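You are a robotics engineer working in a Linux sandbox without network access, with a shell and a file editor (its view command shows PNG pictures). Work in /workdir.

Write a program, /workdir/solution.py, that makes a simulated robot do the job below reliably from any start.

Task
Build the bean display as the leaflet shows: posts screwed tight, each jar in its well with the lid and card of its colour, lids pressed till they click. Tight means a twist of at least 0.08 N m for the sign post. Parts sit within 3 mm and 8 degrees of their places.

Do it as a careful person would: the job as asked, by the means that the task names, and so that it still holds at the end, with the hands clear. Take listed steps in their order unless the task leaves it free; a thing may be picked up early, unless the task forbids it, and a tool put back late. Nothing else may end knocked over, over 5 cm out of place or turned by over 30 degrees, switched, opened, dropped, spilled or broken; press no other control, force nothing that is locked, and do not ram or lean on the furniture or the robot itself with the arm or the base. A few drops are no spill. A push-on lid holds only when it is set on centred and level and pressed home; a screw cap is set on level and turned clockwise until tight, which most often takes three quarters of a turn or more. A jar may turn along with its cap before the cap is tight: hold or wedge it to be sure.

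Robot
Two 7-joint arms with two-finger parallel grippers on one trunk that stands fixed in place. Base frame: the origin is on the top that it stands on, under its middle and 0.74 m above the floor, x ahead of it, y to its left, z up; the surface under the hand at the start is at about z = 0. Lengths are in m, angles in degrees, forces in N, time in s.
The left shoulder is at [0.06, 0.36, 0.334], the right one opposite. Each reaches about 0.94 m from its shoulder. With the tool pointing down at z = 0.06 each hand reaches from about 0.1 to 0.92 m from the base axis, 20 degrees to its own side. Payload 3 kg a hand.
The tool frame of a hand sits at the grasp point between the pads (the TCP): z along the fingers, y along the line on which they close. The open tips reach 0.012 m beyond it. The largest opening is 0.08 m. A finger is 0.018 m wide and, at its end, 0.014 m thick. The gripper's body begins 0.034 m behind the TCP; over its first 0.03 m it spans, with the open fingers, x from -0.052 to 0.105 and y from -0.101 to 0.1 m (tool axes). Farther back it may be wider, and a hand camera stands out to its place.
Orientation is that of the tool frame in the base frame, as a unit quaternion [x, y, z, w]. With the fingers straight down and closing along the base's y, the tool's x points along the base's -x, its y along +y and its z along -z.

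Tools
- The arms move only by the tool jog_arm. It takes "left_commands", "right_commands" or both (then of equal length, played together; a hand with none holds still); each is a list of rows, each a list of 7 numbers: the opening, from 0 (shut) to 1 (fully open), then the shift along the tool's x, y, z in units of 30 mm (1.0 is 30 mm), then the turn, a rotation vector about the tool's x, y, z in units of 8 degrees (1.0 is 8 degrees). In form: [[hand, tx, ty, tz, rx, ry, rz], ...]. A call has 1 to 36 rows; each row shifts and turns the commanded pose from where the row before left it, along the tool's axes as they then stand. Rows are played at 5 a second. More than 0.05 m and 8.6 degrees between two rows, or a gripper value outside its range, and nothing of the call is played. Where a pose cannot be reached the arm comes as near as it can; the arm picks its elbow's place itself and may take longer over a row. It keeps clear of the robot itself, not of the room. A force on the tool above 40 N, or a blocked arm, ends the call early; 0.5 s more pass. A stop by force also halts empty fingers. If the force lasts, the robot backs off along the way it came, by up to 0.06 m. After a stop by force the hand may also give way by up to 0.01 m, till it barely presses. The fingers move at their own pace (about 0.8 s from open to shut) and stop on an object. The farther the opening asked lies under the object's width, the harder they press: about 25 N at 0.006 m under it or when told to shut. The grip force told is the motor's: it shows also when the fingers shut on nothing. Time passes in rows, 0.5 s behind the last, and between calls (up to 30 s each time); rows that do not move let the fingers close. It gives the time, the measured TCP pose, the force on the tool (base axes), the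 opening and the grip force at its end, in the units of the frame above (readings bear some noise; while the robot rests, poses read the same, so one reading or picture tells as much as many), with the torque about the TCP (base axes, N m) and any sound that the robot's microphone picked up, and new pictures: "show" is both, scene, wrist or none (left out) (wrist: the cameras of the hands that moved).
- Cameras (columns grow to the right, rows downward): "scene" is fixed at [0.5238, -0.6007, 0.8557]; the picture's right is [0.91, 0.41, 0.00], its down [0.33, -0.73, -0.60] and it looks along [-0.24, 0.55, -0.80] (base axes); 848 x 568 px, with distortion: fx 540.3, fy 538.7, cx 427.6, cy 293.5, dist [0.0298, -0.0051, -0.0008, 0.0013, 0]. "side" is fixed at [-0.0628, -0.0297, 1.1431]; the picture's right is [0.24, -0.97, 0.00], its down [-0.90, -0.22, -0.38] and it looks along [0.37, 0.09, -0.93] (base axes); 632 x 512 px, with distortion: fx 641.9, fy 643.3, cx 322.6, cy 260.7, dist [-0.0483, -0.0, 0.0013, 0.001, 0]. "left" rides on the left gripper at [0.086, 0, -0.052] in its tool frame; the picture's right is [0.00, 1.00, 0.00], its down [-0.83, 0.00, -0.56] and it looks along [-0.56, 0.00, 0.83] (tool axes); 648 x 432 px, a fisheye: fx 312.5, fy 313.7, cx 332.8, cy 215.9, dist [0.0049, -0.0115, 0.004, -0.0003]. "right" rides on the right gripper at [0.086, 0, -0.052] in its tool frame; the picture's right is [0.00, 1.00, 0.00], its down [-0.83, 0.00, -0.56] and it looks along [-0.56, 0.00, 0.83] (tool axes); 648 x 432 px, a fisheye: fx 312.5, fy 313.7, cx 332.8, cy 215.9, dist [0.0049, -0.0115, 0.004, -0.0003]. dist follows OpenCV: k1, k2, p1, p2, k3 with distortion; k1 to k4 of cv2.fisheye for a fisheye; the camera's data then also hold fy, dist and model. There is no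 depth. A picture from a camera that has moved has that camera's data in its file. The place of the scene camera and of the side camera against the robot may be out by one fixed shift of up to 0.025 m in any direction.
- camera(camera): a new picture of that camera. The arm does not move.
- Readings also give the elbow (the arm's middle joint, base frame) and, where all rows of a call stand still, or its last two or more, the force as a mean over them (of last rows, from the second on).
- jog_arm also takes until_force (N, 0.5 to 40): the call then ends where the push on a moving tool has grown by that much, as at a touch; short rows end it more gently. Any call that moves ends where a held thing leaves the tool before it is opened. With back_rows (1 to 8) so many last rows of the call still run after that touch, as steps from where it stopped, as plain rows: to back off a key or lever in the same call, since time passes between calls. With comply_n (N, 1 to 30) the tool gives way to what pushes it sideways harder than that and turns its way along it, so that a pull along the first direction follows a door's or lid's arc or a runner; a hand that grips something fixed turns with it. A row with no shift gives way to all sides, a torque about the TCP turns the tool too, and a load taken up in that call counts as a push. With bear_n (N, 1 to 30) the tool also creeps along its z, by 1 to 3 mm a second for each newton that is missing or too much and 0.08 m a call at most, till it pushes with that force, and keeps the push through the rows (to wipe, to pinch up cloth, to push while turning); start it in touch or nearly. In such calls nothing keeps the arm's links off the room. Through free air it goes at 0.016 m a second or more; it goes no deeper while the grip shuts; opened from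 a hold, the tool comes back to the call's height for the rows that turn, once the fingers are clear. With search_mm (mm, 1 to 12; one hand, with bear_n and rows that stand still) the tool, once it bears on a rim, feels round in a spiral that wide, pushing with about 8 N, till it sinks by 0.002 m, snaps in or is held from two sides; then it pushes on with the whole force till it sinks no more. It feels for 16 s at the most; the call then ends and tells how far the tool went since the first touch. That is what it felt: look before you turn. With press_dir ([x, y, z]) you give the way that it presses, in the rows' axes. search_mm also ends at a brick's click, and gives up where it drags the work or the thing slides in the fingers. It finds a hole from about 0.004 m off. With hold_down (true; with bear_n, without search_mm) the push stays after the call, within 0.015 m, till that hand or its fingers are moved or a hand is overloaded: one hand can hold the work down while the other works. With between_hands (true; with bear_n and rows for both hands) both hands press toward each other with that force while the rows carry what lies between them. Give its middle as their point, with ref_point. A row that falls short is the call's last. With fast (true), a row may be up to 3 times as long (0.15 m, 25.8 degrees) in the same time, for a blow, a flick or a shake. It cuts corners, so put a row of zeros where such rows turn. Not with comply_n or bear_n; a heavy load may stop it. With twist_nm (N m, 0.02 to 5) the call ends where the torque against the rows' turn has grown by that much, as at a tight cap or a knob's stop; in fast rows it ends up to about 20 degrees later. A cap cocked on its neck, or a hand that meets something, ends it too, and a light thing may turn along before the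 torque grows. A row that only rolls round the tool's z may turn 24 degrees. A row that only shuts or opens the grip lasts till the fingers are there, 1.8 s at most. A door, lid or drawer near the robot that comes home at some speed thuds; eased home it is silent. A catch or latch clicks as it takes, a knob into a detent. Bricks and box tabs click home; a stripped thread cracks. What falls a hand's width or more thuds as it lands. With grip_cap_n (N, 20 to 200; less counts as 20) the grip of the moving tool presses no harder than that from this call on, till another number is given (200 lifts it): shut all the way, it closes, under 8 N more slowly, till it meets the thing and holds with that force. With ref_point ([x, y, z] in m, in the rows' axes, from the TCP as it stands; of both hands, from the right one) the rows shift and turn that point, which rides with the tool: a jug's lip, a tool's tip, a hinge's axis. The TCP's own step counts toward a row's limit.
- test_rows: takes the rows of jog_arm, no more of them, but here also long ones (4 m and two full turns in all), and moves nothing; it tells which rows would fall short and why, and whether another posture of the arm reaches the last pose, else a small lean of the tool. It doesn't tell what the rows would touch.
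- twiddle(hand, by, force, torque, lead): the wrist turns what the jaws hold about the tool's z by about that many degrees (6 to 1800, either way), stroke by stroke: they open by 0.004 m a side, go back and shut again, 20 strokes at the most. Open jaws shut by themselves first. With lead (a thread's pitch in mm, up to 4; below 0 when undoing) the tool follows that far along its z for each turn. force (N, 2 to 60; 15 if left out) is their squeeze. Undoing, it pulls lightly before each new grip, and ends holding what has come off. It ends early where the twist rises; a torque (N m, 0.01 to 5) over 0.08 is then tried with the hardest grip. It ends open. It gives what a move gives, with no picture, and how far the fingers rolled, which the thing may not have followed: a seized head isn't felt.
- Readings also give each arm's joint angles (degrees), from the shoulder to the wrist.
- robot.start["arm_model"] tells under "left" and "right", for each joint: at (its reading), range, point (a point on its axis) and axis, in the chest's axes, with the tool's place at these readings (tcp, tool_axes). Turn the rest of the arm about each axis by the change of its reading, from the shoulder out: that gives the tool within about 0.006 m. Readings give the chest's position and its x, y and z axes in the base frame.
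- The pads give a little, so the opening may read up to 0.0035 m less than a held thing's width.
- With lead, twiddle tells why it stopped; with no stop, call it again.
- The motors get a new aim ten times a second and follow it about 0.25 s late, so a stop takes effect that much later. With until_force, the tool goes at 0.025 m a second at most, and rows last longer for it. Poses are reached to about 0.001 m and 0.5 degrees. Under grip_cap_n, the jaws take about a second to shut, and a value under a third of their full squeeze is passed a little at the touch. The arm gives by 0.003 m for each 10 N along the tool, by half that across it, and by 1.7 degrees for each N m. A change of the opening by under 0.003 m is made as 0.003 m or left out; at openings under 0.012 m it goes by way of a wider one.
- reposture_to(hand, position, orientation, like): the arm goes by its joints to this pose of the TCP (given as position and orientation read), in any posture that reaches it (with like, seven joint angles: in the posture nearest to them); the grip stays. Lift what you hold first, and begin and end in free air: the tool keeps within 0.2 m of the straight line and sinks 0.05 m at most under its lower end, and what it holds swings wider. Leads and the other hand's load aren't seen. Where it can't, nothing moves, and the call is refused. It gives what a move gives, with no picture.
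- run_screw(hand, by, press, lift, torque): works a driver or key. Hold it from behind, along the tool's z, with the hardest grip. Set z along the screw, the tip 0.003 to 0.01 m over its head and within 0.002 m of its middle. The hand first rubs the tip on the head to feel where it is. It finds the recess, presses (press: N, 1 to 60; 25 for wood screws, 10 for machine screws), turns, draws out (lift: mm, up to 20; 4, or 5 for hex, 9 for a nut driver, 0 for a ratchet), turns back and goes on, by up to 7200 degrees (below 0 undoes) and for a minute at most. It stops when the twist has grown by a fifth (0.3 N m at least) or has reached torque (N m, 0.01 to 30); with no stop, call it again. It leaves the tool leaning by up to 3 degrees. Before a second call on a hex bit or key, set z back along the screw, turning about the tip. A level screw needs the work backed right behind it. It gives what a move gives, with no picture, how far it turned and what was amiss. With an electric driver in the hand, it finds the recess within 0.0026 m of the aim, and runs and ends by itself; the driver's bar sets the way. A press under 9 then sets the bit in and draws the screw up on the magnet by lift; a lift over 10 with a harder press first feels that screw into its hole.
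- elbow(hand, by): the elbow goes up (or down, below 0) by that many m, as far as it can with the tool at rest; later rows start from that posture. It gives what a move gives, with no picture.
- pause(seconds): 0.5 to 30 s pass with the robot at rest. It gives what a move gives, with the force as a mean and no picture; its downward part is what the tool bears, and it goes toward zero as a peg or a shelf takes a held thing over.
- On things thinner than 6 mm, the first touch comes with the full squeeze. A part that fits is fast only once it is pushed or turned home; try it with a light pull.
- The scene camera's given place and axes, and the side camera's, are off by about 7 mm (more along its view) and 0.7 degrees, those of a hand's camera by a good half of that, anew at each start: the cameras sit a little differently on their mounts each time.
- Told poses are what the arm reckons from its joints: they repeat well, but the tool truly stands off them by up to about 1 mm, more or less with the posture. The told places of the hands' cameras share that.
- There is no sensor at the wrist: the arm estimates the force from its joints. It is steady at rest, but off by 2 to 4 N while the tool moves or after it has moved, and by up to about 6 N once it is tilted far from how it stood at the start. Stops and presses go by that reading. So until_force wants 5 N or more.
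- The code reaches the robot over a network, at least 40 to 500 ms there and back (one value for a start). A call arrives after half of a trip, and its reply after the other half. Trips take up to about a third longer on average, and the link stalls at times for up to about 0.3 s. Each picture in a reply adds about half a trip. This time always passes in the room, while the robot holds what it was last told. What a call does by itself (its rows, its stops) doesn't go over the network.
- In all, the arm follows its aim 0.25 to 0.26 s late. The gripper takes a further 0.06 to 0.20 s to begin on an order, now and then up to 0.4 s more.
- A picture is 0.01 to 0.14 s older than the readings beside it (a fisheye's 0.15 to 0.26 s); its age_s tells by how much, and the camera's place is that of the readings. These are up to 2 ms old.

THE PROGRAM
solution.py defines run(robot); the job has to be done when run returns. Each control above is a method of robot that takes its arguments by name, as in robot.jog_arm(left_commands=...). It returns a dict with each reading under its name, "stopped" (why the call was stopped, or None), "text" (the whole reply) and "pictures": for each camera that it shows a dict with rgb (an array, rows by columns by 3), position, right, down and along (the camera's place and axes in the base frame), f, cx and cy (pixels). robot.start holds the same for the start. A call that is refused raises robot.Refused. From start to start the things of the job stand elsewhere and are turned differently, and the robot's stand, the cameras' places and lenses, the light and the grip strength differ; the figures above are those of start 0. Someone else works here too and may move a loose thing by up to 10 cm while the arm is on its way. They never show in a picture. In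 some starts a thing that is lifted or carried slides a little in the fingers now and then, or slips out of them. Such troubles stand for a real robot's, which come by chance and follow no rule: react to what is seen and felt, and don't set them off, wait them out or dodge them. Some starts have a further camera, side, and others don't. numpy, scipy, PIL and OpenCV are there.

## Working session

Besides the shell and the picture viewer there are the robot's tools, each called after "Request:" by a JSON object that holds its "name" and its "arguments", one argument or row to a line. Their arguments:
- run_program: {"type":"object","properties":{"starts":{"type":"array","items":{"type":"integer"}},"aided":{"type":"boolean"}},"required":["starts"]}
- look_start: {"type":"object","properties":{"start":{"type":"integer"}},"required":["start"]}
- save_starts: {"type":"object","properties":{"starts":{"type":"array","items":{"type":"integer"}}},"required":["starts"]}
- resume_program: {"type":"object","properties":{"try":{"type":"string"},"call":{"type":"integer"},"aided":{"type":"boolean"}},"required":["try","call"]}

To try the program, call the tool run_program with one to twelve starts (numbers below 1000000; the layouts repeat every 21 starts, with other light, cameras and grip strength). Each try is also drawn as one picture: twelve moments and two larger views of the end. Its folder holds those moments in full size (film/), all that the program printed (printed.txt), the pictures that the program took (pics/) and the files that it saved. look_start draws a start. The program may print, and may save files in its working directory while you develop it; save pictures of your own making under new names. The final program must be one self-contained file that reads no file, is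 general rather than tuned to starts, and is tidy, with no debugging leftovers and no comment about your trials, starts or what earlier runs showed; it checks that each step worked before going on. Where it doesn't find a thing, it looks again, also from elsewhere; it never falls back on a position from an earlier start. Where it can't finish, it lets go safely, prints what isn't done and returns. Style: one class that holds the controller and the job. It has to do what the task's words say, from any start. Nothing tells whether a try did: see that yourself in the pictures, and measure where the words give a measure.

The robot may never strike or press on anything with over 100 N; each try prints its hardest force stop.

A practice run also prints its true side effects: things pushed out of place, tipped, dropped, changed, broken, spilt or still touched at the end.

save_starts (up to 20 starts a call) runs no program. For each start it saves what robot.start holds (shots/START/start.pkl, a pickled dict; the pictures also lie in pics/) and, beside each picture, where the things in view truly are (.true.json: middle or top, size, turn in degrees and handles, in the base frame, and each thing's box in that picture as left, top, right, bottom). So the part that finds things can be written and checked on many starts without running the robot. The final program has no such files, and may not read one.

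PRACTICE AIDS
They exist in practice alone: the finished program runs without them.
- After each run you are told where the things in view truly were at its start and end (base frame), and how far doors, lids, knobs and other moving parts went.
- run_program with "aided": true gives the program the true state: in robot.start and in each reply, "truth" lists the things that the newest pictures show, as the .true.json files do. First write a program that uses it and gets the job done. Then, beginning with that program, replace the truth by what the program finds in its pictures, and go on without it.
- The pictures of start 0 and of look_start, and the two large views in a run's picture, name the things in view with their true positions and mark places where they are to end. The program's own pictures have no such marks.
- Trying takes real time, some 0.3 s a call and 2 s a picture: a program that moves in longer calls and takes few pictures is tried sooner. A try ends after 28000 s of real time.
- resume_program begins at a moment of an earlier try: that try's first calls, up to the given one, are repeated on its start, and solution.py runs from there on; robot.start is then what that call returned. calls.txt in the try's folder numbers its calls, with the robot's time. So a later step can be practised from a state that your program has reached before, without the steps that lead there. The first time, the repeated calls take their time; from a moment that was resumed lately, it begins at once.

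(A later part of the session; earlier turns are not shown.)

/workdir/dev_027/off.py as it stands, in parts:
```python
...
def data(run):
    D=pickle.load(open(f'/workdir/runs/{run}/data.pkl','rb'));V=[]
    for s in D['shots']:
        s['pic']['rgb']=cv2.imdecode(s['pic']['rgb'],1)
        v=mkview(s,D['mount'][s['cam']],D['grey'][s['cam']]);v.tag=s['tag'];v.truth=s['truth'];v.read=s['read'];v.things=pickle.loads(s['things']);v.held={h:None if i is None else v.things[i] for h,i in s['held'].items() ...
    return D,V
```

```bash
cd /workdir && ls && ls dev && wc -l dev/p*.py && tail -40 runs/028_start41/log.txt | cut -c1-220
```

```text
__pycache__
dev
dev_027
pics
runs
shots
solution.py
start0
base_x.py
build.sh
calib1.py
calib2.py
cam.py
cover.py
e1.py
e2.py
e3.py
e_all.py
e_head.py
e_lib.py
e_survey.py
ed.py
fake.py
log.sh
main.py
mont.py
montage.py
off.py
out
p1_geom.py
p2_vision.py
p3_motion.py
p4_look.py
p5_plan.py
p6_handle.py
p7_job.py
p9_run.py
plantest.py
res.sh
show.py
slides.py
t.py
t2.py
truth.py
watchtest.py
why.py
  391 dev/p1_geom.py
  359 dev/p2_vision.py
  273 dev/p3_motion.py
  181 dev/p4_look.py
   79 dev/p5_plan.py
  303 dev/p6_handle.py
  224 dev/p7_job.py
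    4 dev/p9_run.py
   21 dev/plantest.py
 1835 total
      #53 confirms yellow jar m0.05 c5.59 d[-0.3 -2.6  0. ] r[0. 0. 0.]
      #53 confirms yellow jar m0.00 c7.15 d[0. 0. 0.] r[0. 0. 0.]
      #53 confirms yellow jar m0.00 c6.03 d[0. 0. 0.] r[0. 0. 0.]
      #53 confirms yellow jar m0.00 c6.22 d[0. 0. 0.] r[0. 0. 0.]
      #55 confirms yellow jar m0.04 c6.92 d[-0.3 -2.6  0. ] r[0. 0. 0.]
      #55 confirms yellow jar m0.00 c8.31 d[0. 0. 0.] r[0. 0. 0.]
      #55 confirms yellow jar m0.00 c6.93 d[0. 0. 0.] r[0. 0. 0.]
      #55 confirms yellow jar m0.00 c6.22 d[0. 0. 0.] r[0. 0. 0.]
      #57 confirms yellow jar m0.04 c6.92 d[-0.3 -2.6  0. ] r[0. 0. 0.]
      #57 confirms yellow jar m0.00 c8.31 d[0. 0. 0.] r[0. 0. 0.]
      #57 confirms yellow jar m0.00 c6.93 d[0. 0. 0.] r[0. 0. 0.]
      #57 confirms yellow jar m0.00 c6.90 d[0. 0. 0.] r[0. 0. 0.]
      #58 confirms yellow jar m0.04 c6.96 d[-0.3 -2.6  0. ] r[0. 0. 0.]
      #58 confirms yellow jar m0.00 c8.74 d[0. 0. 0.] r[0. 0. 0.]
      #58 confirms yellow jar m0.00 c6.93 d[0. 0. 0.] r[0. 0. 0.]
      #58 confirms yellow jar m0.00 c6.90 d[0. 0. 0.] r[0. 0. 0.]
Traceback (most recent call last):
  File "solution.py", line 1901, in guarded
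    try: f(b)
         ~^^^
  File "solution.py", line 1914, in f
    b.assemble()
    ~~~~~~~~~~^^
  File "solution.py", line 1789, in assemble
    self.do_step(kind)
    ~~~~~~~~~~~~^^^^^^
  File "solution.py", line 1779, in do_step
    if (self.carry_out(thing, plan) and any(plan.site is site for site in sites)
        ~~~~~~~~~~~~~~^^^^^^^^^^^^^
  File "solution.py", line 1870, in carry_out
    r=super().carry_out(thing,plan,*a)
  File "solution.py", line 1739, in carry_out
    self.relocate(thing)
    ~~~~~~~~~~~~~^^^^^^^
  File "solution.py", line 1880, in relocate
    p=thing.p;print('   RELOCATE',nm(thing));super().relocate(thing);print('   FOUND',mm(thing.p-p),'lean',lean(thing.R).round(),round(thing.match,2))
                                             ~~~~~~~~~~~~~~~~^^^^^^^
  File "solution.py", line 1381, in relocate
    raise RuntimeError(f"a {thing.kind} was lost")
RuntimeError: a jar was lost
```

```bash
cd /workdir && cat dev/p6_handle.py
```

```text
    # ------------------------------------------------------------------------------- keeping track

    def screens(self, thing):
        """The solids that may hide a thing."""
        return self.bulks([thing]) + [piece for other in self.in_hands() if other is not thing
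                                      for piece in bulk_of(other, 0.001)]

    def sight(self, views, thing, freedom, error):
        """A copy of a known thing, fitted to views in which it may be off by so much."""
        return fit(views, thing, freedom, error, self.screens(thing))

    def sight_askew(self, views, thing, hand, play):
        """A copy of a thing under a hand, fitted though it may have slid and tipped between the fingers' faces.

        About the tool's other axes it may have turned by its play.
        """
        solids, (tcp, axes) = self.screens(thing), self.pose(hand)
        pivot = tcp if thing is self.held[hand] else middle_of(thing)
        lever = np.linalg.norm(OUTLINES[thing.kind].point @ thing.R.T + thing.p - pivot, axis=1).max()

        def fitted(guess, slack):
            turns = axes.T * [[play], [max(slack, play)], [play * (thing.kind in ("card", "sign"))]]
            freedom = np.vstack([np.c_[0.001 * np.vstack([axes.T, slack * UP]), np.zeros((4, 3))],
                                 np.c_[np.radians(np.cross(turns, guess.p - pivot)), turns]])
            return fit(views, guess, freedom, 0.003 + 0.001 * slack, solids)

        plain = fitted(thing, 1)
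        guesses = [altered(thing, p=pivot + turn @ (thing.p - pivot) - slide * UP, R=turn @ thing.R) for slide in SLIDES
                   for turn in spin(axes[:, 1], min(np.degrees(0.011 / lever), 20) * np.arange(-3, 4))]
        askew = fitted(max((fitted(guess, 5) for guess in guesses), key=certainty), 2)
        return askew if certainty(askew) > certainty(plain) + 0.07 else plain

    def displace(self, thing, p, R):
        """Puts a thing at a new pose, with what it sits on and all else that sits there or is to."""
        origin, turn, bottom = thing.p, spin(UP, heading(R) - heading(thing.R)), root(thing)
        for other in self.things + self.sites + self.berths:
            if root(other) is bottom:
                other.p, other.R = p + turn @ (other.p - origin), turn @ other.R

    def track_base(self, view):
        """Follows the base, which is loose; False if the view shows that it is not where it was."""
        seen = self.sight([view], self.base, free(0.0015, 0.0015, 0, 0, 0, 0.4), 0.003)
        if seen.match > 0.5 and seen.cover > 0.06:
            self.displace(self.base, seen.p, seen.R)
        return seen.match > 0.3 or seen.cover < 0.1

    def observe(self, hand, things):
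        """Both hands' views of what is under one of them; none if the base is not where it was."""
        across, own = self.watch(hand, things), self.look(hand)
        if not self.track_base(own):
            return []
        return [own, self.register(across)] if across else [own]

    def refind_base(self):
        """Finds the base anew, with all that stands on it, after it was moved."""
        p, R, views = self.base.p, self.base.R, []
        for hand in 2 * [hand for hand in HANDS if self.held[hand] is None]:
            view = self.look_at(hand, p + BASE_TOP * UP, 0.34, views)
            if view:
                views.append(view)
                rough = find_bar(views, "base", "wood", BASE_HALF, BASE_TOP)
                self.displace(self.base, rough.p, rough.R)
                seen = self.sight(views, self.base, sliding(self.base, 0.008), 0.014)
                if seen.match > 0.6 and seen.cover > 0.35:
                    return self.displace(self.base, seen.p, seen.R)
                self.displace(self.base, p, R)
        raise RuntimeError("the base was lost")

    def recognise(self, views, thing):
        """Whether the views show a thing where it was, in a free seat or on the table; notes its place."""
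        was = altered(thing)
        seats = [seat for seat in self.sites + self.berths if seat.kind == thing.kind and not self.standing_on(seat)]
        for seat in [was, *seats]:
            settle(thing, seat)
            if self.confirms(views, thing) and certainty(thing) > 0.5:
                return True
        settle(thing, was)
        for seen in search(views, thing.kind, thing.colour, self.bulks([thing]), fallen=True):
            if certainty(seen) > 0.5 and seen.cover > 1.1 and all(
                    np.linalg.norm(seen.p - other.p) > 0.015 for other in self.all_of(thing.kind) if other is not thing):
                if thing.host is not None and root(thing) is not self.base and lean(seen.R) < 10:
                    self.displace(thing, seen.p, seen.R)
                else:
                    settle(thing, seen)
                return True
        return False

    def relocate(self, thing):
        """Finds a thing anew, first round where it was."""
        views, middle = [], middle_of(thing) if thing.host else thing.p * [1, 1, 0] + 0.03 * UP
        hands = sorted(HANDS, key=lambda hand: np.linalg.norm(self.pose(hand)[0] - middle))
        close = ([self.look_at(hand, middle, distance, views)] for hand in hands for distance in (0.26, 0.33, 0.3))
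        for more in itertools.chain(close, self.sweep()):
            views += [view for view in more if view]
            if len(views) > 1 and any(more) and self.recognise(views, thing):
                return
        raise RuntimeError(f"a {thing.kind} was lost")

    def confirms(self, views, thing):
        """Whether the views show a thing about where it is thought to be; if so, its place is brought up to date."""
        seen = self.sight(views, thing, sliding(thing, 0.003), 0.005)
        if seen.match > 0.45 and seen.cover > 0.15:
            thing.p, thing.R = seen.p, seen.R
        thing.match, thing.cover = seen.match, seen.cover
        return seen.match > 0.45 and seen.cover > 0.15

    def holds(self, hand, kind):
        return abs(self.width(hand) - HANDLING[kind].width + 0.0004) < 0.002

    def sight_load(self, hand, views):
        """Measures how a held thing sits between the fingers; returns by how much it had moved in them."""
        thing, (tcp, axes) = self.held[hand], self.pose(hand)
        seen, before = self.sight_askew(views, thing, hand, 0.2), thing.grip
        if seen.match > 0.4:
            thing.grip = Record(p=(seen.p - tcp) @ axes, R=axes.T @ seen.R)
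        self.in_hands()
        return apart(thing.grip, before)

    # ----------------------------------------------------------------------- taking and letting go

    def descend(self, thing, stance):
        """Goes down from above a thing to its grip; back up, and False, if something is in the way."""
        hand, (p, R) = stance.hand, tool_at(thing, stance.grip, stance.turn)
        if not self.move(hand, p + 0.03 * UP, R, step=0.012, until_force=10)["stopped"]:
            self.move(hand, p, R, step=0.004, until_force=9)
        arrived = np.linalg.norm(self.pose(hand)[0] - p) < 0.003
        if not arrived:
            self.rise(hand, thing.kind)
        return arrived

    def reach(self, thing, stance):
        """Brings the open fingers round a thing; False if it isn't there or they don't get there."""
        hand, self.stance = stance.hand, stance
        self.set_opening(hand, max(HANDLING[thing.kind].width + stance.play, NARROWEST))
        if self.travel(hand, stance.above):
            views = [self.look(hand)]
            if not self.confirms(views, thing):
                views += filter(None, [self.watch(hand, [thing])])
                if not self.confirms(views, thing) and thing.cover > 0.3:
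                    return False
            if self.descend(thing, stance):
                return True
        self.balked[hand].append(stance.above)
        return False

    def take(self, thing, stance):
        """Grips a thing and lifts it; False if it was not caught."""
        hand = stance.hand
        if not self.reach(thing, stance):
            return False
        opening = self.opening[hand]
        self.set_opening(hand, 0, rows=2)
        if self.holds(hand, thing.kind):
            tcp, axes = self.pose(hand)
            thing.grip = Record(p=(thing.p - tcp) @ axes * [1, 0, 1], R=stance.grip.R)
            thing.origin = altered(thing, origin=None)
            self.held[hand], thing.sunk, thing.host = thing, 0.0, None
        else:
            self.set_opening(hand, opening)
        self.rise(hand, thing.kind)
        return self.held[hand] is not None

    def rise(self, hand, kind):
        steps = [0.004] * 5 + [(HANDLING[kind].depth + RISE - 0.02) / 6] * 6
        self.jog(hand, [(step * UP @ self.aim[hand][1], np.zeros(3)) for step in steps])

    def let_go(self, hand):
        thing = self.held[hand]
        self.in_hands()
        self.held[hand] = None
        self.set_opening(hand, max(HANDLING[thing.kind].width + RELEASE_PLAY, NARROWEST), rows=2)
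        self.rise(hand, thing.kind)

    # ------------------------------------------------------------------------------------- seating

    def bear(self, hand, force, **options):
        """Presses straight down and takes the load off again; returns the height that the tool sank to."""
        down = -UP @ self.pose(hand)[1]
        self.stand(hand, 12, bear_n=force, press_dir=down.tolist(), **options)
        height = self.pose(hand)[0][2]
        for _ in range(2):
            self.jog(hand, [(-down * GIVE * max(self.push(hand)[2], 0), np.zeros(3))])
            self.aim[hand] = self.pose(hand)
        return height

    def take_aim(self, hand, site, planned):
        """Brings the held thing over a site; returns the tool's pose that seats it, or None."""
        thing, how = self.held[hand], HANDLING[site.kind]
        for _ in range(4):
            stances = self.putting_stances(hand, site, [thing.grip], self.solids())
            stances += [planned] if planned and apart(thing.grip, planned.grip) < SLID else []
            if not stances or not self.holds(hand, thing.kind):
                break
            stance = self.stance = stances[0]
            if not self.travel(hand, stance.above):
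                self.balked[hand].append(stance.above)
                continue
            p, R = tool_at(site, thing.grip, stance.turn)
            self.move(hand, p + (how.depth + HOVER) * UP, R, step=0.012, until_force=10)
            views = self.observe(hand, [*self.in_hands(), site])
            if not self.holds(hand, thing.kind):
                break
            if views and self.sight_load(hand, views) < SLID:
                return tool_at(self.centred(site, views), thing.grip, stance.turn)
            self.rise(hand, thing.kind)
            if not views:
                self.refind_base()
        return None

    def centred(self, site, views):
        """A site as it lies on its jar or its pin, which have some play."""
        if site.host is None or site.host.kind not in ("jar", "post"):
            return site
        host = site.host.thing
        shown = altered(host, kind="pin") if host.kind == "post" else host
        seen = fit(views, shown, sliding(host, 0.001), 0.003, self.screens(host))
        return altered(site, p=np.r_[(seen if seen.match > 0.5 and seen.cover > 0.3 else host).p[:2], site.p[2]])

    def lower(self, hand, site, p, R):
        """Lowers the held thing into its seat, feeling round where it is caught; whether it got in."""
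        how = HANDLING[site.kind]
        end = p + CARD_SLIDE * UP if site.kind == "card" else p - 0.002 * UP
        enough = max(end[2], p[2]) + how.short
        for peck in PECKS if site.kind == "post" else PECKS[:1]:
            aside = R @ peck * [1, 1, 0]
            self.move(hand, p + aside + (how.depth + 0.003) * UP, R, step=0.004, until_force=12)
            touched = self.move(hand, end + aside, R, step=0.0015, until_force=7)["stopped"]
            height = self.pose(hand)[0][2]
            if height < enough or not touched or not self.holds(hand, site.kind):
                break
        if height > enough and touched and site.kind != "post" and site.host and self.holds(hand, site.kind):
            height = self.bear(hand, 8, search_mm=3)
            if site.kind == "card" and height < end[2]:
                self.move(hand, np.r_[self.aim[hand][0][:2], end[2]], step=0.003)
        return height < enough and self.holds(hand, site.kind)

    def seen_in(self, hand, site):
        """Whether the pictures, too, have the held thing in its seat."""
        views = self.observe(hand, [*self.in_hands(), site])
        if views:
            self.sight_load(hand, views)
        return is_in(self.held[hand], site)

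    def screw(self, hand):
        """Turns the post between the fingers until it is tight; whether it is."""
        self.give_way(self.mate(hand), self.joints(hand))
        start, rolled, tight = self.pose(hand)[0], 0.0, False
        for force, torque in ((20, 1.2), (20, 1.2), (60, 1.05), (60, 1.05)):
            reply = self.call("twiddle", hand=hand, by=1.25 * THREAD_TURN - min(rolled, THREAD_TURN), force=force,
                              torque=torque * TIGHT, lead=THREAD_PITCH)
            self.aim[hand], self.opening[hand] = self.pose(hand), self.width(hand)
            rolled += reply.get("fingers rolled", 0)
            tight = "torque asked" in str(reply["stopped"])
            if tight and rolled > 0.9 * THREAD_TURN:
                break
            self.move(hand, np.r_[start[:2], self.aim[hand][0][2]])
        if tight:
            self.call("twiddle", hand=hand, by=40, force=20, torque=1.6 * TIGHT)
            self.aim[hand], self.opening[hand] = self.pose(hand), self.width(hand)
        return tight

    def press_home(self, hand, card):
        """Pushes a card down with the shut fingertips, as near its middle as they can get; whether it is home."""
        self.set_opening(hand, 0)
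        R = self.aim[hand][1]
        tip = R @ [-0.009 * np.sign(R[2, 0].round(1)), 0, 0.012]
        shifts = np.array([0, 1, -1, 2, -2, 3, -3, 4, -4]) * 0.006
        goals = card.p + 2 * CARD_HALF[2] * UP - tip + shifts[:, None] * card.R[:, 1]
        gaps = np.min([self.hand_gap(self.load_balls(hand), goals + rise * UP, np.tile(R, (len(goals), 1, 1)),
                                     self.solids([card])) for rise in (0, 0.015, 0.03, 0.05)], 0)
        goal = goals[np.argmax(np.minimum(gaps, 0.003) - 0.01 * np.abs(shifts))]
        self.move(hand, np.r_[goal[:2], self.aim[hand][0][2]], until_force=10)
        self.move(hand, goal + 0.016 * UP, step=0.012, until_force=10)
        touched = self.move(hand, goal - 0.004 * UP, step=0.0012, until_force=6)["stopped"]
        height = self.pose(hand)[0][2]
        if touched and height > goal[2] + 0.002:
            height = self.bear(hand, 14)
        self.rise(hand, "card")
        return bool(touched) and height < goal[2] + 0.0025

    def put(self, hand, site, planned=None):
        """Seats the held thing on a site, makes it fast where that is its place, and lets go."""
        thing, self.heard = self.held[hand], ""
        final = any(site is other for other in self.sites)
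        for _ in range(4):
            aim = self.take_aim(hand, site, planned)
            if aim is None:
                return False
            seated = self.lower(hand, site, *aim) and self.seen_in(hand, site)
            if seated and final and site.kind == "lid":
                self.bear(hand, CLICK_FORCE)
                seated = "snap" in self.heard or "click" in self.heard
            if seated:
                if final and site.kind == "post" and apart(thing.grip, grips_for("post")[0]) < SLID:
                    site.tight = self.screw(hand)
                self.let_go(hand)
                settle(thing, site)
                thing.parked = not final and thing.kind == "post"
                return True
            self.rise(hand, site.kind)
        self.balked[hand].append(self.stance.above)
        return False
```

```bash
cd /workdir && cat dev/p7_job.py && cat dev/e_head.py dev/e_all.py
```

```text
    # ------------------------------------------------------------------------------------- the job

    def lay_out(self):
        """The sites of all the parts, in the leaflet's order."""
        def site(kind, colour, host, x, y, z):
            return altered(part(kind, self.base.p + self.base.R @ [x, y, z], self.base.R, colour),
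                           host=host, thing=None, tight=False)

        stations, ends, floor = list(zip(self.order, STATIONS)), (HOLE_Y, -HOLE_Y), BASE_TOP - WELL_DEPTH
        posts = [site("post", None, self.base, HOLE_X, y, BASE_TOP) for y in ends]
        jars = [site("jar", colour, self.base, WELL_X, y, floor) for colour, y in stations]
        lids = [site("lid", jar.colour, jar, WELL_X, y, floor + JAR_HEIGHT - LID_DEPTH)
                for jar, y in zip(jars, STATIONS)]
        cards = [site("card", colour, self.base, SLOT_X, y, BASE_TOP - SLOT_DEPTH) for colour, y in stations]
        finials = [site("finial", None, post, HOLE_X, y, BASE_TOP + WOOD + PIN - FINIAL_DEPTH)
                   for post, y in zip(posts, ends)]
        self.sites = [*posts, *jars, *lids, *cards, site("sign", None, self.base, HOLE_X, 0, BASE_TOP + WOOD), *finials]

    def open_sites(self, kind):
        return [site for site in self.sites if site.kind == kind and site.thing is None]

    def parts_for(self, site):
        """The parts that may go to a site: of its colour, not yet built in, and with no other in the way."""
        return [thing for thing in self.all_of(site.kind) if thing.colour == site.colour
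                and not any(other.thing is thing for other in self.sites)
                and all(other is thing and not thing.parked for other in self.standing_on(site))]

    def built_before(self, kind, shift):
        """The solids that the display will have when a kind's turn comes, if the base is shifted so."""
        built = [self.base, *(site for site in self.sites if site.kind in STEPS[:STEPS.index(kind)])]
        return [piece for site in built for piece in bulk_of(altered(site, p=site.p + shift))]

    def clear_ahead(self, shift):
        """Moves parts that the growing display would hem in to open table."""
        for kind in ("lid", "sign", "finial"):
            gone = [thing for thing in self.things if thing.kind in STEPS[:STEPS.index(kind)]]
            for thing in self.all_of(kind):
                later = self.solids(gone + [thing]) + self.built_before(kind, shift)
                site = next(site for site in self.sites if (site.kind, site.colour) == (kind, thing.colour))
                if not any(self.easiest_stance(thing, grips, later)
                           for grips in (grips_for(kind)[:3], grips_for(kind)[3:])):
                    for _ in range(3):
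                        plan = self.relay(thing, altered(site, p=site.p + shift), self.solids([thing]), later)
                        if plan is None or self.carry_out(thing, plan):
                            break

    def slides(self, host, point, length):
        """The shifts of the rack or the base that take a point away from the robot, and how cramped each leaves it."""
        shifts, balls = length * spin(UP, [0, 30, -30, 55, -55]) @ off_robot(point), balls_of(host.kind)
        others = self.bulks([thing for thing in self.things if root(thing) is host])
        room = gap_to(others, (host.p + shifts)[:, None] + balls[:, :3] @ host.R.T, balls[:, 3], 0.008)
        return shifts, 1 - room / 0.008

    def drag(self, hand, host, shift):
        """Slides the rack or the base, which the fingers have hold of."""
        start = self.pose(hand)[0]
        self.move(hand, self.aim[hand][0] + shift, step=0.004, until_force=24 if host is self.base else 14)
        self.displace(host, host.p + (self.pose(hand)[0] - start) * [1, 1, 0], host.R)

    def slot_cost(self, slot, shift):
        """How hard it would be to put a card in its slot, with some room to spare, if the base were shifted so."""
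        shift = shift - 0.003 * off_robot(slot.p)
        solids = self.solids(self.things) + self.built_before("card", shift)
        for grips in (grips_for("card")[:20], grips_for("card")[20:]):
            costs = [stance.cost + stance.grip.cost for hand in HANDS
                     for stance in self.putting_stances(hand, altered(slot, p=slot.p + shift), grips, solids)]
            if costs:
                return min(costs)
        return np.inf

    def slide_base(self, jar, shift):
        """Slides the empty base, with the fingers in a jar's well."""
        stances = [stance for hand in HANDS for stance in self.stances(
            hand, altered(jar, kind="well"), grips_for("well")[:1], 0, self.solids([self.base]))]
        for stance in sorted(stances, key=lambda stance: stance.cost):
            if self.travel(stance.hand, stance.above):
                self.set_opening(stance.hand, HANDLING["well"].width)
                if self.track_base(self.look(stance.hand)) and self.descend(altered(jar, kind="well"), stance):
                    self.drag(stance.hand, self.base, shift)
                    self.rise(stance.hand, "well")
                return self.refind_base()

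    def make_room(self):
        """Slides the base off where the robot itself keeps the hands from a slot, and clears its surroundings."""
        still, origin, slots = np.zeros(3), self.base.p, self.open_sites("card")
        for jar, slot in 2 * list(zip(self.open_sites("jar"), slots)):
            length = min(SHIFT, MOST_SHIFT - np.linalg.norm(self.base.p - origin))
            if length > 0.01 and self.slot_cost(slot, still) > AWKWARD_SLOT:
                shifts, cramped = self.slides(self.base, slot.p, length)
                costs = cramped + [max(self.slot_cost(other, shift) for other in slots) for shift in shifts]
                self.clear_ahead(shifts[costs.argmin()])
                self.slide_base(jar, shifts[costs.argmin()])
        self.clear_ahead(still)

    def slide_rack(self):
        """Where the robot itself keeps the hands from a card, slides the rack off by another card."""
        pairs = [(card, site) for site in self.open_sites("card") for card in self.parts_for(site)]
        stuck = [card for card, site in pairs if not (
            self.plan(card, site, self.solids([card])) or self.relay(card, site, *2 * [self.solids([card])]))]
        handles = [(card, self.easiest_stance(card, grips_for("card"), self.solids([card])))
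                   for card, _ in pairs if stuck and card.host is stuck[0].host]
        for card, stance in sorted((pair for pair in handles if pair[1]), key=lambda pair: pair[1].cost):
            if self.reach(card, stance):
                hand, opening = stance.hand, self.opening[stance.hand]
                self.set_opening(hand, 0, rows=2)
                shifts, cramped = self.slides(card.host, stuck[0].p, SHIFT)
                self.drag(hand, card.host, shifts[cramped.argmin()])
                self.set_opening(hand, opening, rows=2)
                self.rise(hand, "card")
                return

    def choose(self, sites):
        """The part to move next and its plan. The hardest goes first, while there are free seats for a relay."""
        plans = [[(thing, plan) for thing in self.parts_for(site)
                  if (plan := self.plan(thing, site, self.solids([thing])))] for site in sites]
        least = [min((plan.cost for _, plan in pairs), default=np.inf) for pairs in plans]
        for i in np.argsort(least)[::-1]:
            for thing in self.parts_for(sites[i]) if least[i] > AWKWARD_PLAN else ():
                plan = self.relay(thing, sites[i], self.solids([thing]), self.solids([thing]), least[i] - 1)
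                if plan:
                    return thing, plan
        direct = [pair for pairs in plans for pair in pairs]

        def cost(pair):
            thing, plan = pair
            rivals = [other for rival, other in direct if rival is not thing and other.site is not plan.site]
            rest = min((other.cost for other in rivals), default=50) if thing.colour is None else -2 * plan.cost
            return plan.cost + rest - 100 * (root(thing) is self.base)

        return min(direct, key=cost, default=None)

    def stow(self, hand, plan):
        """Puts the held thing back, or else down wherever its grip allows."""
        thing = self.held[hand]
        places = [(thing.origin, plan)] if lean(thing.origin.R) < 3 else []
        places += [(spare, None) for spare in self.spare_sites(thing, plan.site, self.solids())]
        return any(self.holds(hand, thing.kind) and self.put(hand, *place) for place in places)

    def carry_out(self, thing, plan):
        """Takes a thing to the plan's site; where that fails, puts it down or finds out where it now is."""
        hand = plan.hand
        if self.take(thing, plan) and self.put(hand, plan.site, plan.put):
            return True
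        if self.held[hand] is not None and self.stow(hand, plan):
            self.balked[hand].append(plan.above)
            return False
        if self.held[hand] is not None:
            if self.holds(hand, thing.kind):
                raise RuntimeError(f"a {thing.kind} could be neither seated nor put down")
            self.in_hands()
            self.held[hand] = None
        self.relocate(thing)
        return False

    def tighten(self, post, site):
        """Grips a post that stands in its hole from straight above, and screws it tight."""
        for _ in range(3):
            stance = not site.tight and self.easiest_stance(post, grips_for("post")[:1], self.solids([post]))
            if stance and self.reach(post, stance):
                site.tight = self.screw(stance.hand)
                self.rise(stance.hand, "post")
                self.track_base(self.look(stance.hand))
        if not site.tight:
            raise RuntimeError("a post could not be screwed tight")

    def finish(self, thing, site, hand):
        """Checks a part that was just let go on its site, and screws or presses it home; whether it is."""
        views = self.observe(hand, [thing])
        seen = views and self.sight_askew(views, thing, hand, 1.5)
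        if not views:
            self.refind_base()
        if not (seen and seen.match > 0.45 and seen.cover > 0.15):
            self.relocate(thing)
            seen, views = thing, []
        if not is_in(seen, site):
            thing.p, thing.R = seen.p, seen.R
            return False
        if site.kind == "post":
            self.tighten(thing, site)
        if site.kind == "card" and (len(views) < 2 or seen.p[2] > site.p[2] + 0.0015):
            return self.travel(hand, self.stance.above) and self.press_home(hand, thing)
        return True

    def do_step(self, kind):
        """Builds in all the parts of one kind."""
        for _ in range(14):
            sites = self.open_sites(kind)
            choice = sites and self.choose(sites)
            if not choice:
                break
            thing, plan = choice
            if (self.carry_out(thing, plan) and any(plan.site is site for site in sites)
                    and self.finish(thing, plan.site, plan.hand)):
                plan.site.thing = thing
        if self.open_sites(kind):
            raise RuntimeError(f"no way was found to seat each {kind}")

    def assemble(self):
        for kind in STEPS:
            if kind == "card":
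                self.slide_rack()
            self.do_step(kind)

    def withdraw(self):
        """Sets down what a hand still holds, and takes both hands away from the work."""
        for hand, thing in self.held.items():
            if thing is not None:
                self.move(hand, self.aim[hand][0] * [1, 1, 0], step=0.01, until_force=7)
                self.let_go(hand)
        for hand in 2 * HANDS:
            self.give_way(hand, self.joints(self.mate(hand)))

    def build(self):
        try:
            self.survey()
            self.lay_out()
            self.make_room()
            self.assemble()
            print("The display is built.")
        except (RuntimeError, self.robot.Refused) as trouble:
            undone = [f"{site.colour or 'a'} {site.kind}" for site in self.sites if site.thing is None]
            print(f"Stopped, as {trouble}. Not built in: {', '.join(undone) or 'all parts'}.")
        self.withdraw()


import pickle, sys, traceback, time, base64, zlib
np.set_printoptions(precision=2,suppress=True,linewidth=200)
def mm(v): return (np.array(v)*1000).round(1)
def nm(t): return f"{t.colour or ''} {t.kind}".strip()
def rd(b,h,tag=''): print(f'  [{b.n}]',tag,'tcp',mm(b.pose(h)[0]),'F',b.push(h),'w',b.width(h),'grip',b.readings[h+'_grasp_force'])
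class Logged(BeanDisplay):
    def __init__(s,robot):
        super().__init__(robot);s.shots=[];s.n=0;s.cks=0
    def call(s,control,**a):
        try: r=super().call(control,**a)
        except s.robot.Refused as e:
            print(f'   [{s.n}] REFUSED {control}',e,a.get('hand'),np.array(a.get('like',[])),np.array(a.get('position',[])),'from',s.joints('left'),s.joints('right'));raise
        s.n+=1
        if r.get('stopped'):
            h=a.get('hand') or ('left' if 'left_commands' in a else 'right')
            print(f'   [{s.n}] {control}',h,r['stopped'].split(';')[0].replace('the force on the tool changed by as much as was asked','FORCE'),mm(s.pose(h)[0]),s.push(h))
        if r.get('heard'): print(f'   [{s.n}] heard',r['heard'])
        if 'search_mm' in a or control=='twiddle': print('      ',{k:v for k,v in r.items() if not k.startswith(('left','right','chest','pictures','text','arm_model','truth','stopped'))})
        return r
    def jog(s,hand,rows,**o):
        p,R=s.aim[hand]
        for shift,turn in rows: p,R=p+R@shift,R@turn_matrix(turn)
        r=super().jog(hand,rows,**o);q,S=s.pose(hand)
        if not r['stopped'] and 'bear_n' not in o and sys._getframe(1).f_code.co_name!='bear' and (np.linalg.norm(q-p)>.003 or np.linalg.norm(turn_vector(S@R.T))>1.5):
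            print(f'   [{s.n}] SHORT',hand,'by',mm(q-p),turn_vector(S@R.T),'at',mm(q),'q',s.joints(hand),'|',[l for l in r['text'].split('\n') if not l.startswith(('left_','right_','chest','clock')) and 'joints allow' not in l])
        return r
    def look(s,hand):
        v=super().look(hand);r=s.readings
        pic={**r['pictures'][hand],'rgb':cv2.imencode('.png',r['pictures'][hand]['rgb'])[1]}
        s.in_hands()
        s.shots.append(dict(tag=str(s.n),cam=hand,pic=pic,read={k:x for k,x in r.items() if k not in('pictures','truth','arm_model')},truth=r.get('truth'),things=pickle.dumps(s.things),held={h:(None if t is None else [i for i,u in enumerate(s.things) if u is t][0]) for h,t in s.held.items()}))
        return v
    def sight(s,views,thing,*a):
        t=super().sight(views,thing,*a);who=sys._getframe(1).f_code.co_name
        if who!='track_base' or t.match<.7 or np.linalg.norm(t.p-thing.p)>.001: print(f'      #{len(s.shots)-1} {who} {nm(thing)} m{t.match:.2f} c{t.cover:.2f} d{mm(t.p-thing.p)} r{turn_vector(t.R@thing.R.T)}')
        return t
    def sight_askew(s,views,thing,*a):
        t=super().sight_askew(views,thing,*a);f=sys._getframe(1);who=f.f_code.co_name
        if who=='sight_load': who=f.f_back.f_code.co_name
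        c=t.p+t.R[:,2]*{'post':.072,'jar':.031,'lid':.0075,'card':.023,'sign':.0225,'finial':.013}[t.kind];e=''
        T=[u for sh in s.shots[-len(views):] for u in sh['truth'] or [] if u['name'].split()[-1]==t.kind and np.linalg.norm(u['centre']-c)<.04]
        if T: u=min(T,key=lambda u:np.linalg.norm(u['centre']-c));e=f' TRUE{mm(u["centre"]-c)} t{u["tilt"]}'
        print(f'      #{len(s.shots)-1} {who} v{len(views)} m{t.match:.2f} c{t.cover:.2f} d{mm(middle_of(t)-middle_of(thing))} r{np.linalg.norm(turn_vector(t.R@thing.R.T)):.1f} lean{lean(t.R):.1f}{e}')
        return t
    def seen_in(s,hand,site):
        r=super().seen_in(hand,site)
        if not r: print('   NOT SEEN IN',mm(middle_of(s.held[hand])-middle_of(site)))
        return r
    def finish(s,*a):
        r=super().finish(*a)
        if not r: print('   FINISH FALSE')
        return r
    def stow(s,*a):
        print('   STOW');return super().stow(*a)
    def carry_out(s,thing,plan,*a):
        ckpt(s)
        print(f'== {nm(thing)} {mm(thing.p)} -> {mm(plan.site.p)} {plan.hand} pitch {-np.degrees(np.arcsin(-plan.grip.R[0,2])):.0f} grip {mm(-plan.grip.R.T@plan.grip.p)} cost {plan.cost:.1f} t={s.readings["clock"]:.0f} cpu={time.process_time():.0f}')
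        r=super().carry_out(thing,plan,*a)
        if not r: print('   CARRY_OUT FAILED')
        return r
    def lower(s,hand,site,p,R):
        r=super().lower(hand,site,p,R);print(f'   [{s.n}] lower',r,'off',mm(s.pose(hand)[0]-p),'F',s.push(hand),'w',s.width(hand));return r
    def bear(s,hand,force,**o):
        p=s.pose(hand)[0];r=super().bear(hand,force,**o);print(f'   [{s.n}] bear',force,o,'sank',mm(r-p[2]),'went',mm(s.pose(hand)[0]-p),'F',s.push(hand));return r
    def press_home(s,hand,card):
        r=super().press_home(hand,card);print('   press_home',r,'top',mm(card.p[2]+.046));return r
    def relocate(s,thing):
        p=thing.p;print('   RELOCATE',nm(thing));super().relocate(thing);print('   FOUND',mm(thing.p-p),'lean',lean(thing.R).round(),round(thing.match,2))
    def drag(s,hand,host,point):
        p=host.p;super().drag(hand,host,point);print(f'   [{s.n}] DRAG',host.kind,mm(host.p-p),s.push(hand))
    def refind_base(s):
        p,h=s.base.p,heading(s.base.R);super().refind_base();print('   REFIND BASE',mm(s.base.p-p),heading(s.base.R)-h)
    def travel(s,hand,goal,*a):
        r=super().travel(hand,goal,*a)
        if not r: print('   TRAVEL FAILED',hand,a,goal.round(),'from',s.joints(hand).round(),'mate',s.joints(s.mate(hand)).round())
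        return r
    def state(s): return dict(things=s.things,mount=s.mount,grey=s.grey,order=s.order)
    def dump(s): pickle.dump(dict(shots=s.shots,**s.state()),open('data.pkl','wb'))
def ckpt(b,name=None):
    d={k:v for k,v in b.__dict__.items() if k not in('robot','shots','readings')}
    d['readings']={k:v for k,v in b.readings.items() if k not in('pictures','truth','arm_model')}
    pickle.dump((b.n,d),open(f'ck_{name or b.n}.pkl','wb'));print('-- ckpt',name or b.n,end=' ')
def restore(robot,blob):
    n,d=pickle.loads(zlib.decompress(base64.b64decode(blob)))
    b=Logged.__new__(Logged);b.balked={h:[] for h in HANDS};b.__dict__.update(d);b.robot=robot;b.shots=[];b.n=n;return b
def guarded(robot,f):
    out=sys.stdout;sys.stdout=open('log.txt','w',buffering=1);t0=time.process_time()
    b=restore(robot,STATE) if 'STATE' in globals() else Logged(robot)
    try: f(b)
    except Exception:
        traceback.print_exc(file=sys.stdout);print(traceback.format_exc().strip().split('\n')[-1],file=out)
    b.dump();sys.stdout=out;print(len(b.shots),'pics;',b.n,'calls; cpu',round(time.process_time()-t0),'clock',b.readings['clock'])
def run(robot):
    def f(b):
        try:
            if not b.surveyed:
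                b.survey();ckpt(b,'survey');print(b.order,[(mm(m[:3]),m[3:]) for m in b.mount.values()])
                for t in b.things: print(nm(t),mm(t.p),round(heading(t.R),1),round(t.match,2),round(t.cover,1))
            if not b.sites: b.lay_out()
            if b.open_sites('post'): b.make_room()
            b.assemble()
            ckpt(b,'end');print('DONE')
        finally:
            b.withdraw()
    guarded(robot,f)
```

```bash
cd /workdir && grep -n "==" runs/028_start41/log.txt | cut -c1-160; n=$(grep -n "== yellow jar" runs/028_start41/log.txt | tail -1 | cut -d: -f1); sed -n "$n,+25p" runs/028_start41/log.txt | cut -c1-240
```

```text
23:-- ckpt 55 == post [355.5 278.9  18. ] -> [298.7 194.8  28. ] right pitch 0 grip [  0.   0. 136.] cost 1.0 t=104 cpu=32
35:-- ckpt 89 == post [377.3 335.   18. ] -> [ 298.5 -134.9   28. ] right pitch 0 grip [  0.   0. 136.] cost 1.3 t=285 cpu=37
46:-- ckpt 125 == blue jar [183.4 291.5   0. ] -> [258.4 -12.   14. ] right pitch -30 grip [-0. -0. 49.] cost 4.0 t=433 cpu=43
53:-- ckpt 159 == yellow jar [262.4 418.8   0. ] -> [258.8 -96.2  14. ] right pitch 15 grip [-0. -0. 43.] cost 4.6 t=498 cpu=48
-- ckpt 159 == yellow jar [262.4 418.8   0. ] -> [258.8 -96.2  14. ] right pitch 15 grip [-0. -0. 43.] cost 4.6 t=498 cpu=48
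      #40 confirms yellow jar m1.00 c1.00 d[0.5 1.  0. ] r[0. 0. 0.]
   STOW
   RELOCATE yellow jar
      #42 confirms yellow jar m0.15 c2.00 d[-0.2 -2.5  0. ] r[0. 0. 0.]
      #42 confirms yellow jar m0.00 c0.64 d[0. 0. 0.] r[0. 0. 0.]
      #42 confirms yellow jar m0.00 c0.00 d[0. 0. 0.] r[0. 0. 0.]
      #42 confirms yellow jar m0.00 c0.00 d[0. 0. 0.] r[0. 0. 0.]
      #43 confirms yellow jar m0.10 c3.00 d[-0.3 -2.6  0. ] r[0. 0. 0.]
      #43 confirms yellow jar m0.00 c0.90 d[0. 0. 0.] r[0. 0. 0.]
      #43 confirms yellow jar m0.00 c0.00 d[0. 0. 0.] r[0. 0. 0.]
      #43 confirms yellow jar m0.00 c0.00 d[0. 0. 0.] r[0. 0. 0.]
      #44 confirms yellow jar m0.08 c4.00 d[-0.3 -2.6  0. ] r[0. 0. 0.]
      #44 confirms yellow jar m0.00 c1.31 d[0. 0. 0.] r[0. 0. 0.]
      #44 confirms yellow jar m0.00 c0.47 d[0. 0. 0.] r[0. 0. 0.]
      #44 confirms yellow jar m0.00 c0.50 d[0. 0. 0.] r[0. 0. 0.]
      #46 confirms yellow jar m0.08 c4.00 d[-0.3 -2.6  0. ] r[0. 0. 0.]
      #46 confirms yellow jar m0.00 c3.31 d[0. 0. 0.] r[0. 0. 0.]
      #46 confirms yellow jar m0.00 c2.47 d[0. 0. 0.] r[0. 0. 0.]
      #46 confirms yellow jar m0.00 c2.41 d[0. 0. 0.] r[0. 0. 0.]
      #47 confirms yellow jar m0.06 c5.00 d[-0.3 -2.6  0. ] r[0. 0. 0.]
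      #47 confirms yellow jar m0.00 c3.31 d[0. 0. 0.] r[0. 0. 0.]
      #47 confirms yellow jar m0.00 c2.47 d[0. 0. 0.] r[0. 0. 0.]
      #47 confirms yellow jar m0.00 c2.58 d[0. 0. 0.] r[0. 0. 0.]
      #49 confirms yellow jar m0.06 c5.00 d[-0.3 -2.6  0. ] r[0. 0. 0.]
      #49 confirms yellow jar m0.00 c4.31 d[0. 0. 0.] r[0. 0. 0.]
```

```bash
cd /workdir && ls runs/028_start41 | head -30; sed -n 160,176p runs/028_start41/calls.txt | cut -c1-260; python - <<'E'
import pickle,sys
sys.path.insert(0,'dev')
d=open('runs/028_start41/data.pkl','rb').read()
import off
D=off.data('028_start41') if hasattr(off,'data') else None
for i,s in enumerate(D['shots'][38:46]):
    r=s['read'];print(38+i,s['tag'],s['cam'],r['right_width'],r['right_grasp_force'],r['right_position'],[ (t['name'],t['centre'],t['tilt']) for t in s['truth'] or [] if t['name']=='yellow jar'])
E
```

```text
calls.txt
ck_125.pkl
ck_159.pkl
ck_55.pkl
ck_89.pkl
ck_survey.pkl
data.pkl
film
film.png
log.txt
pics
printed.txt
solution.py
160 501.5 s jog_arm
161 503.5 s reposture_to
162 505.4 s reposture_to
163 507.5 s reposture_to
164 509.3 s reposture_to
165 511.7 s reposture_to
166 514.9 s reposture_to
167 516.0 s jog_arm
168 518.3 s jog_arm
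169 520.5 s jog_arm
170 522.0 s jog_arm
171 524.8 s jog_arm
172 527.4 s reposture_to
173 529.8 s reposture_to
174 532.4 s reposture_to
175 534.4 s reposture_to
176 536.8 s reposture_toTraceback (most recent call last):
  File "<stdin>", line 6, in <module>
TypeError: tuple indices must be integers or slices, not str
```

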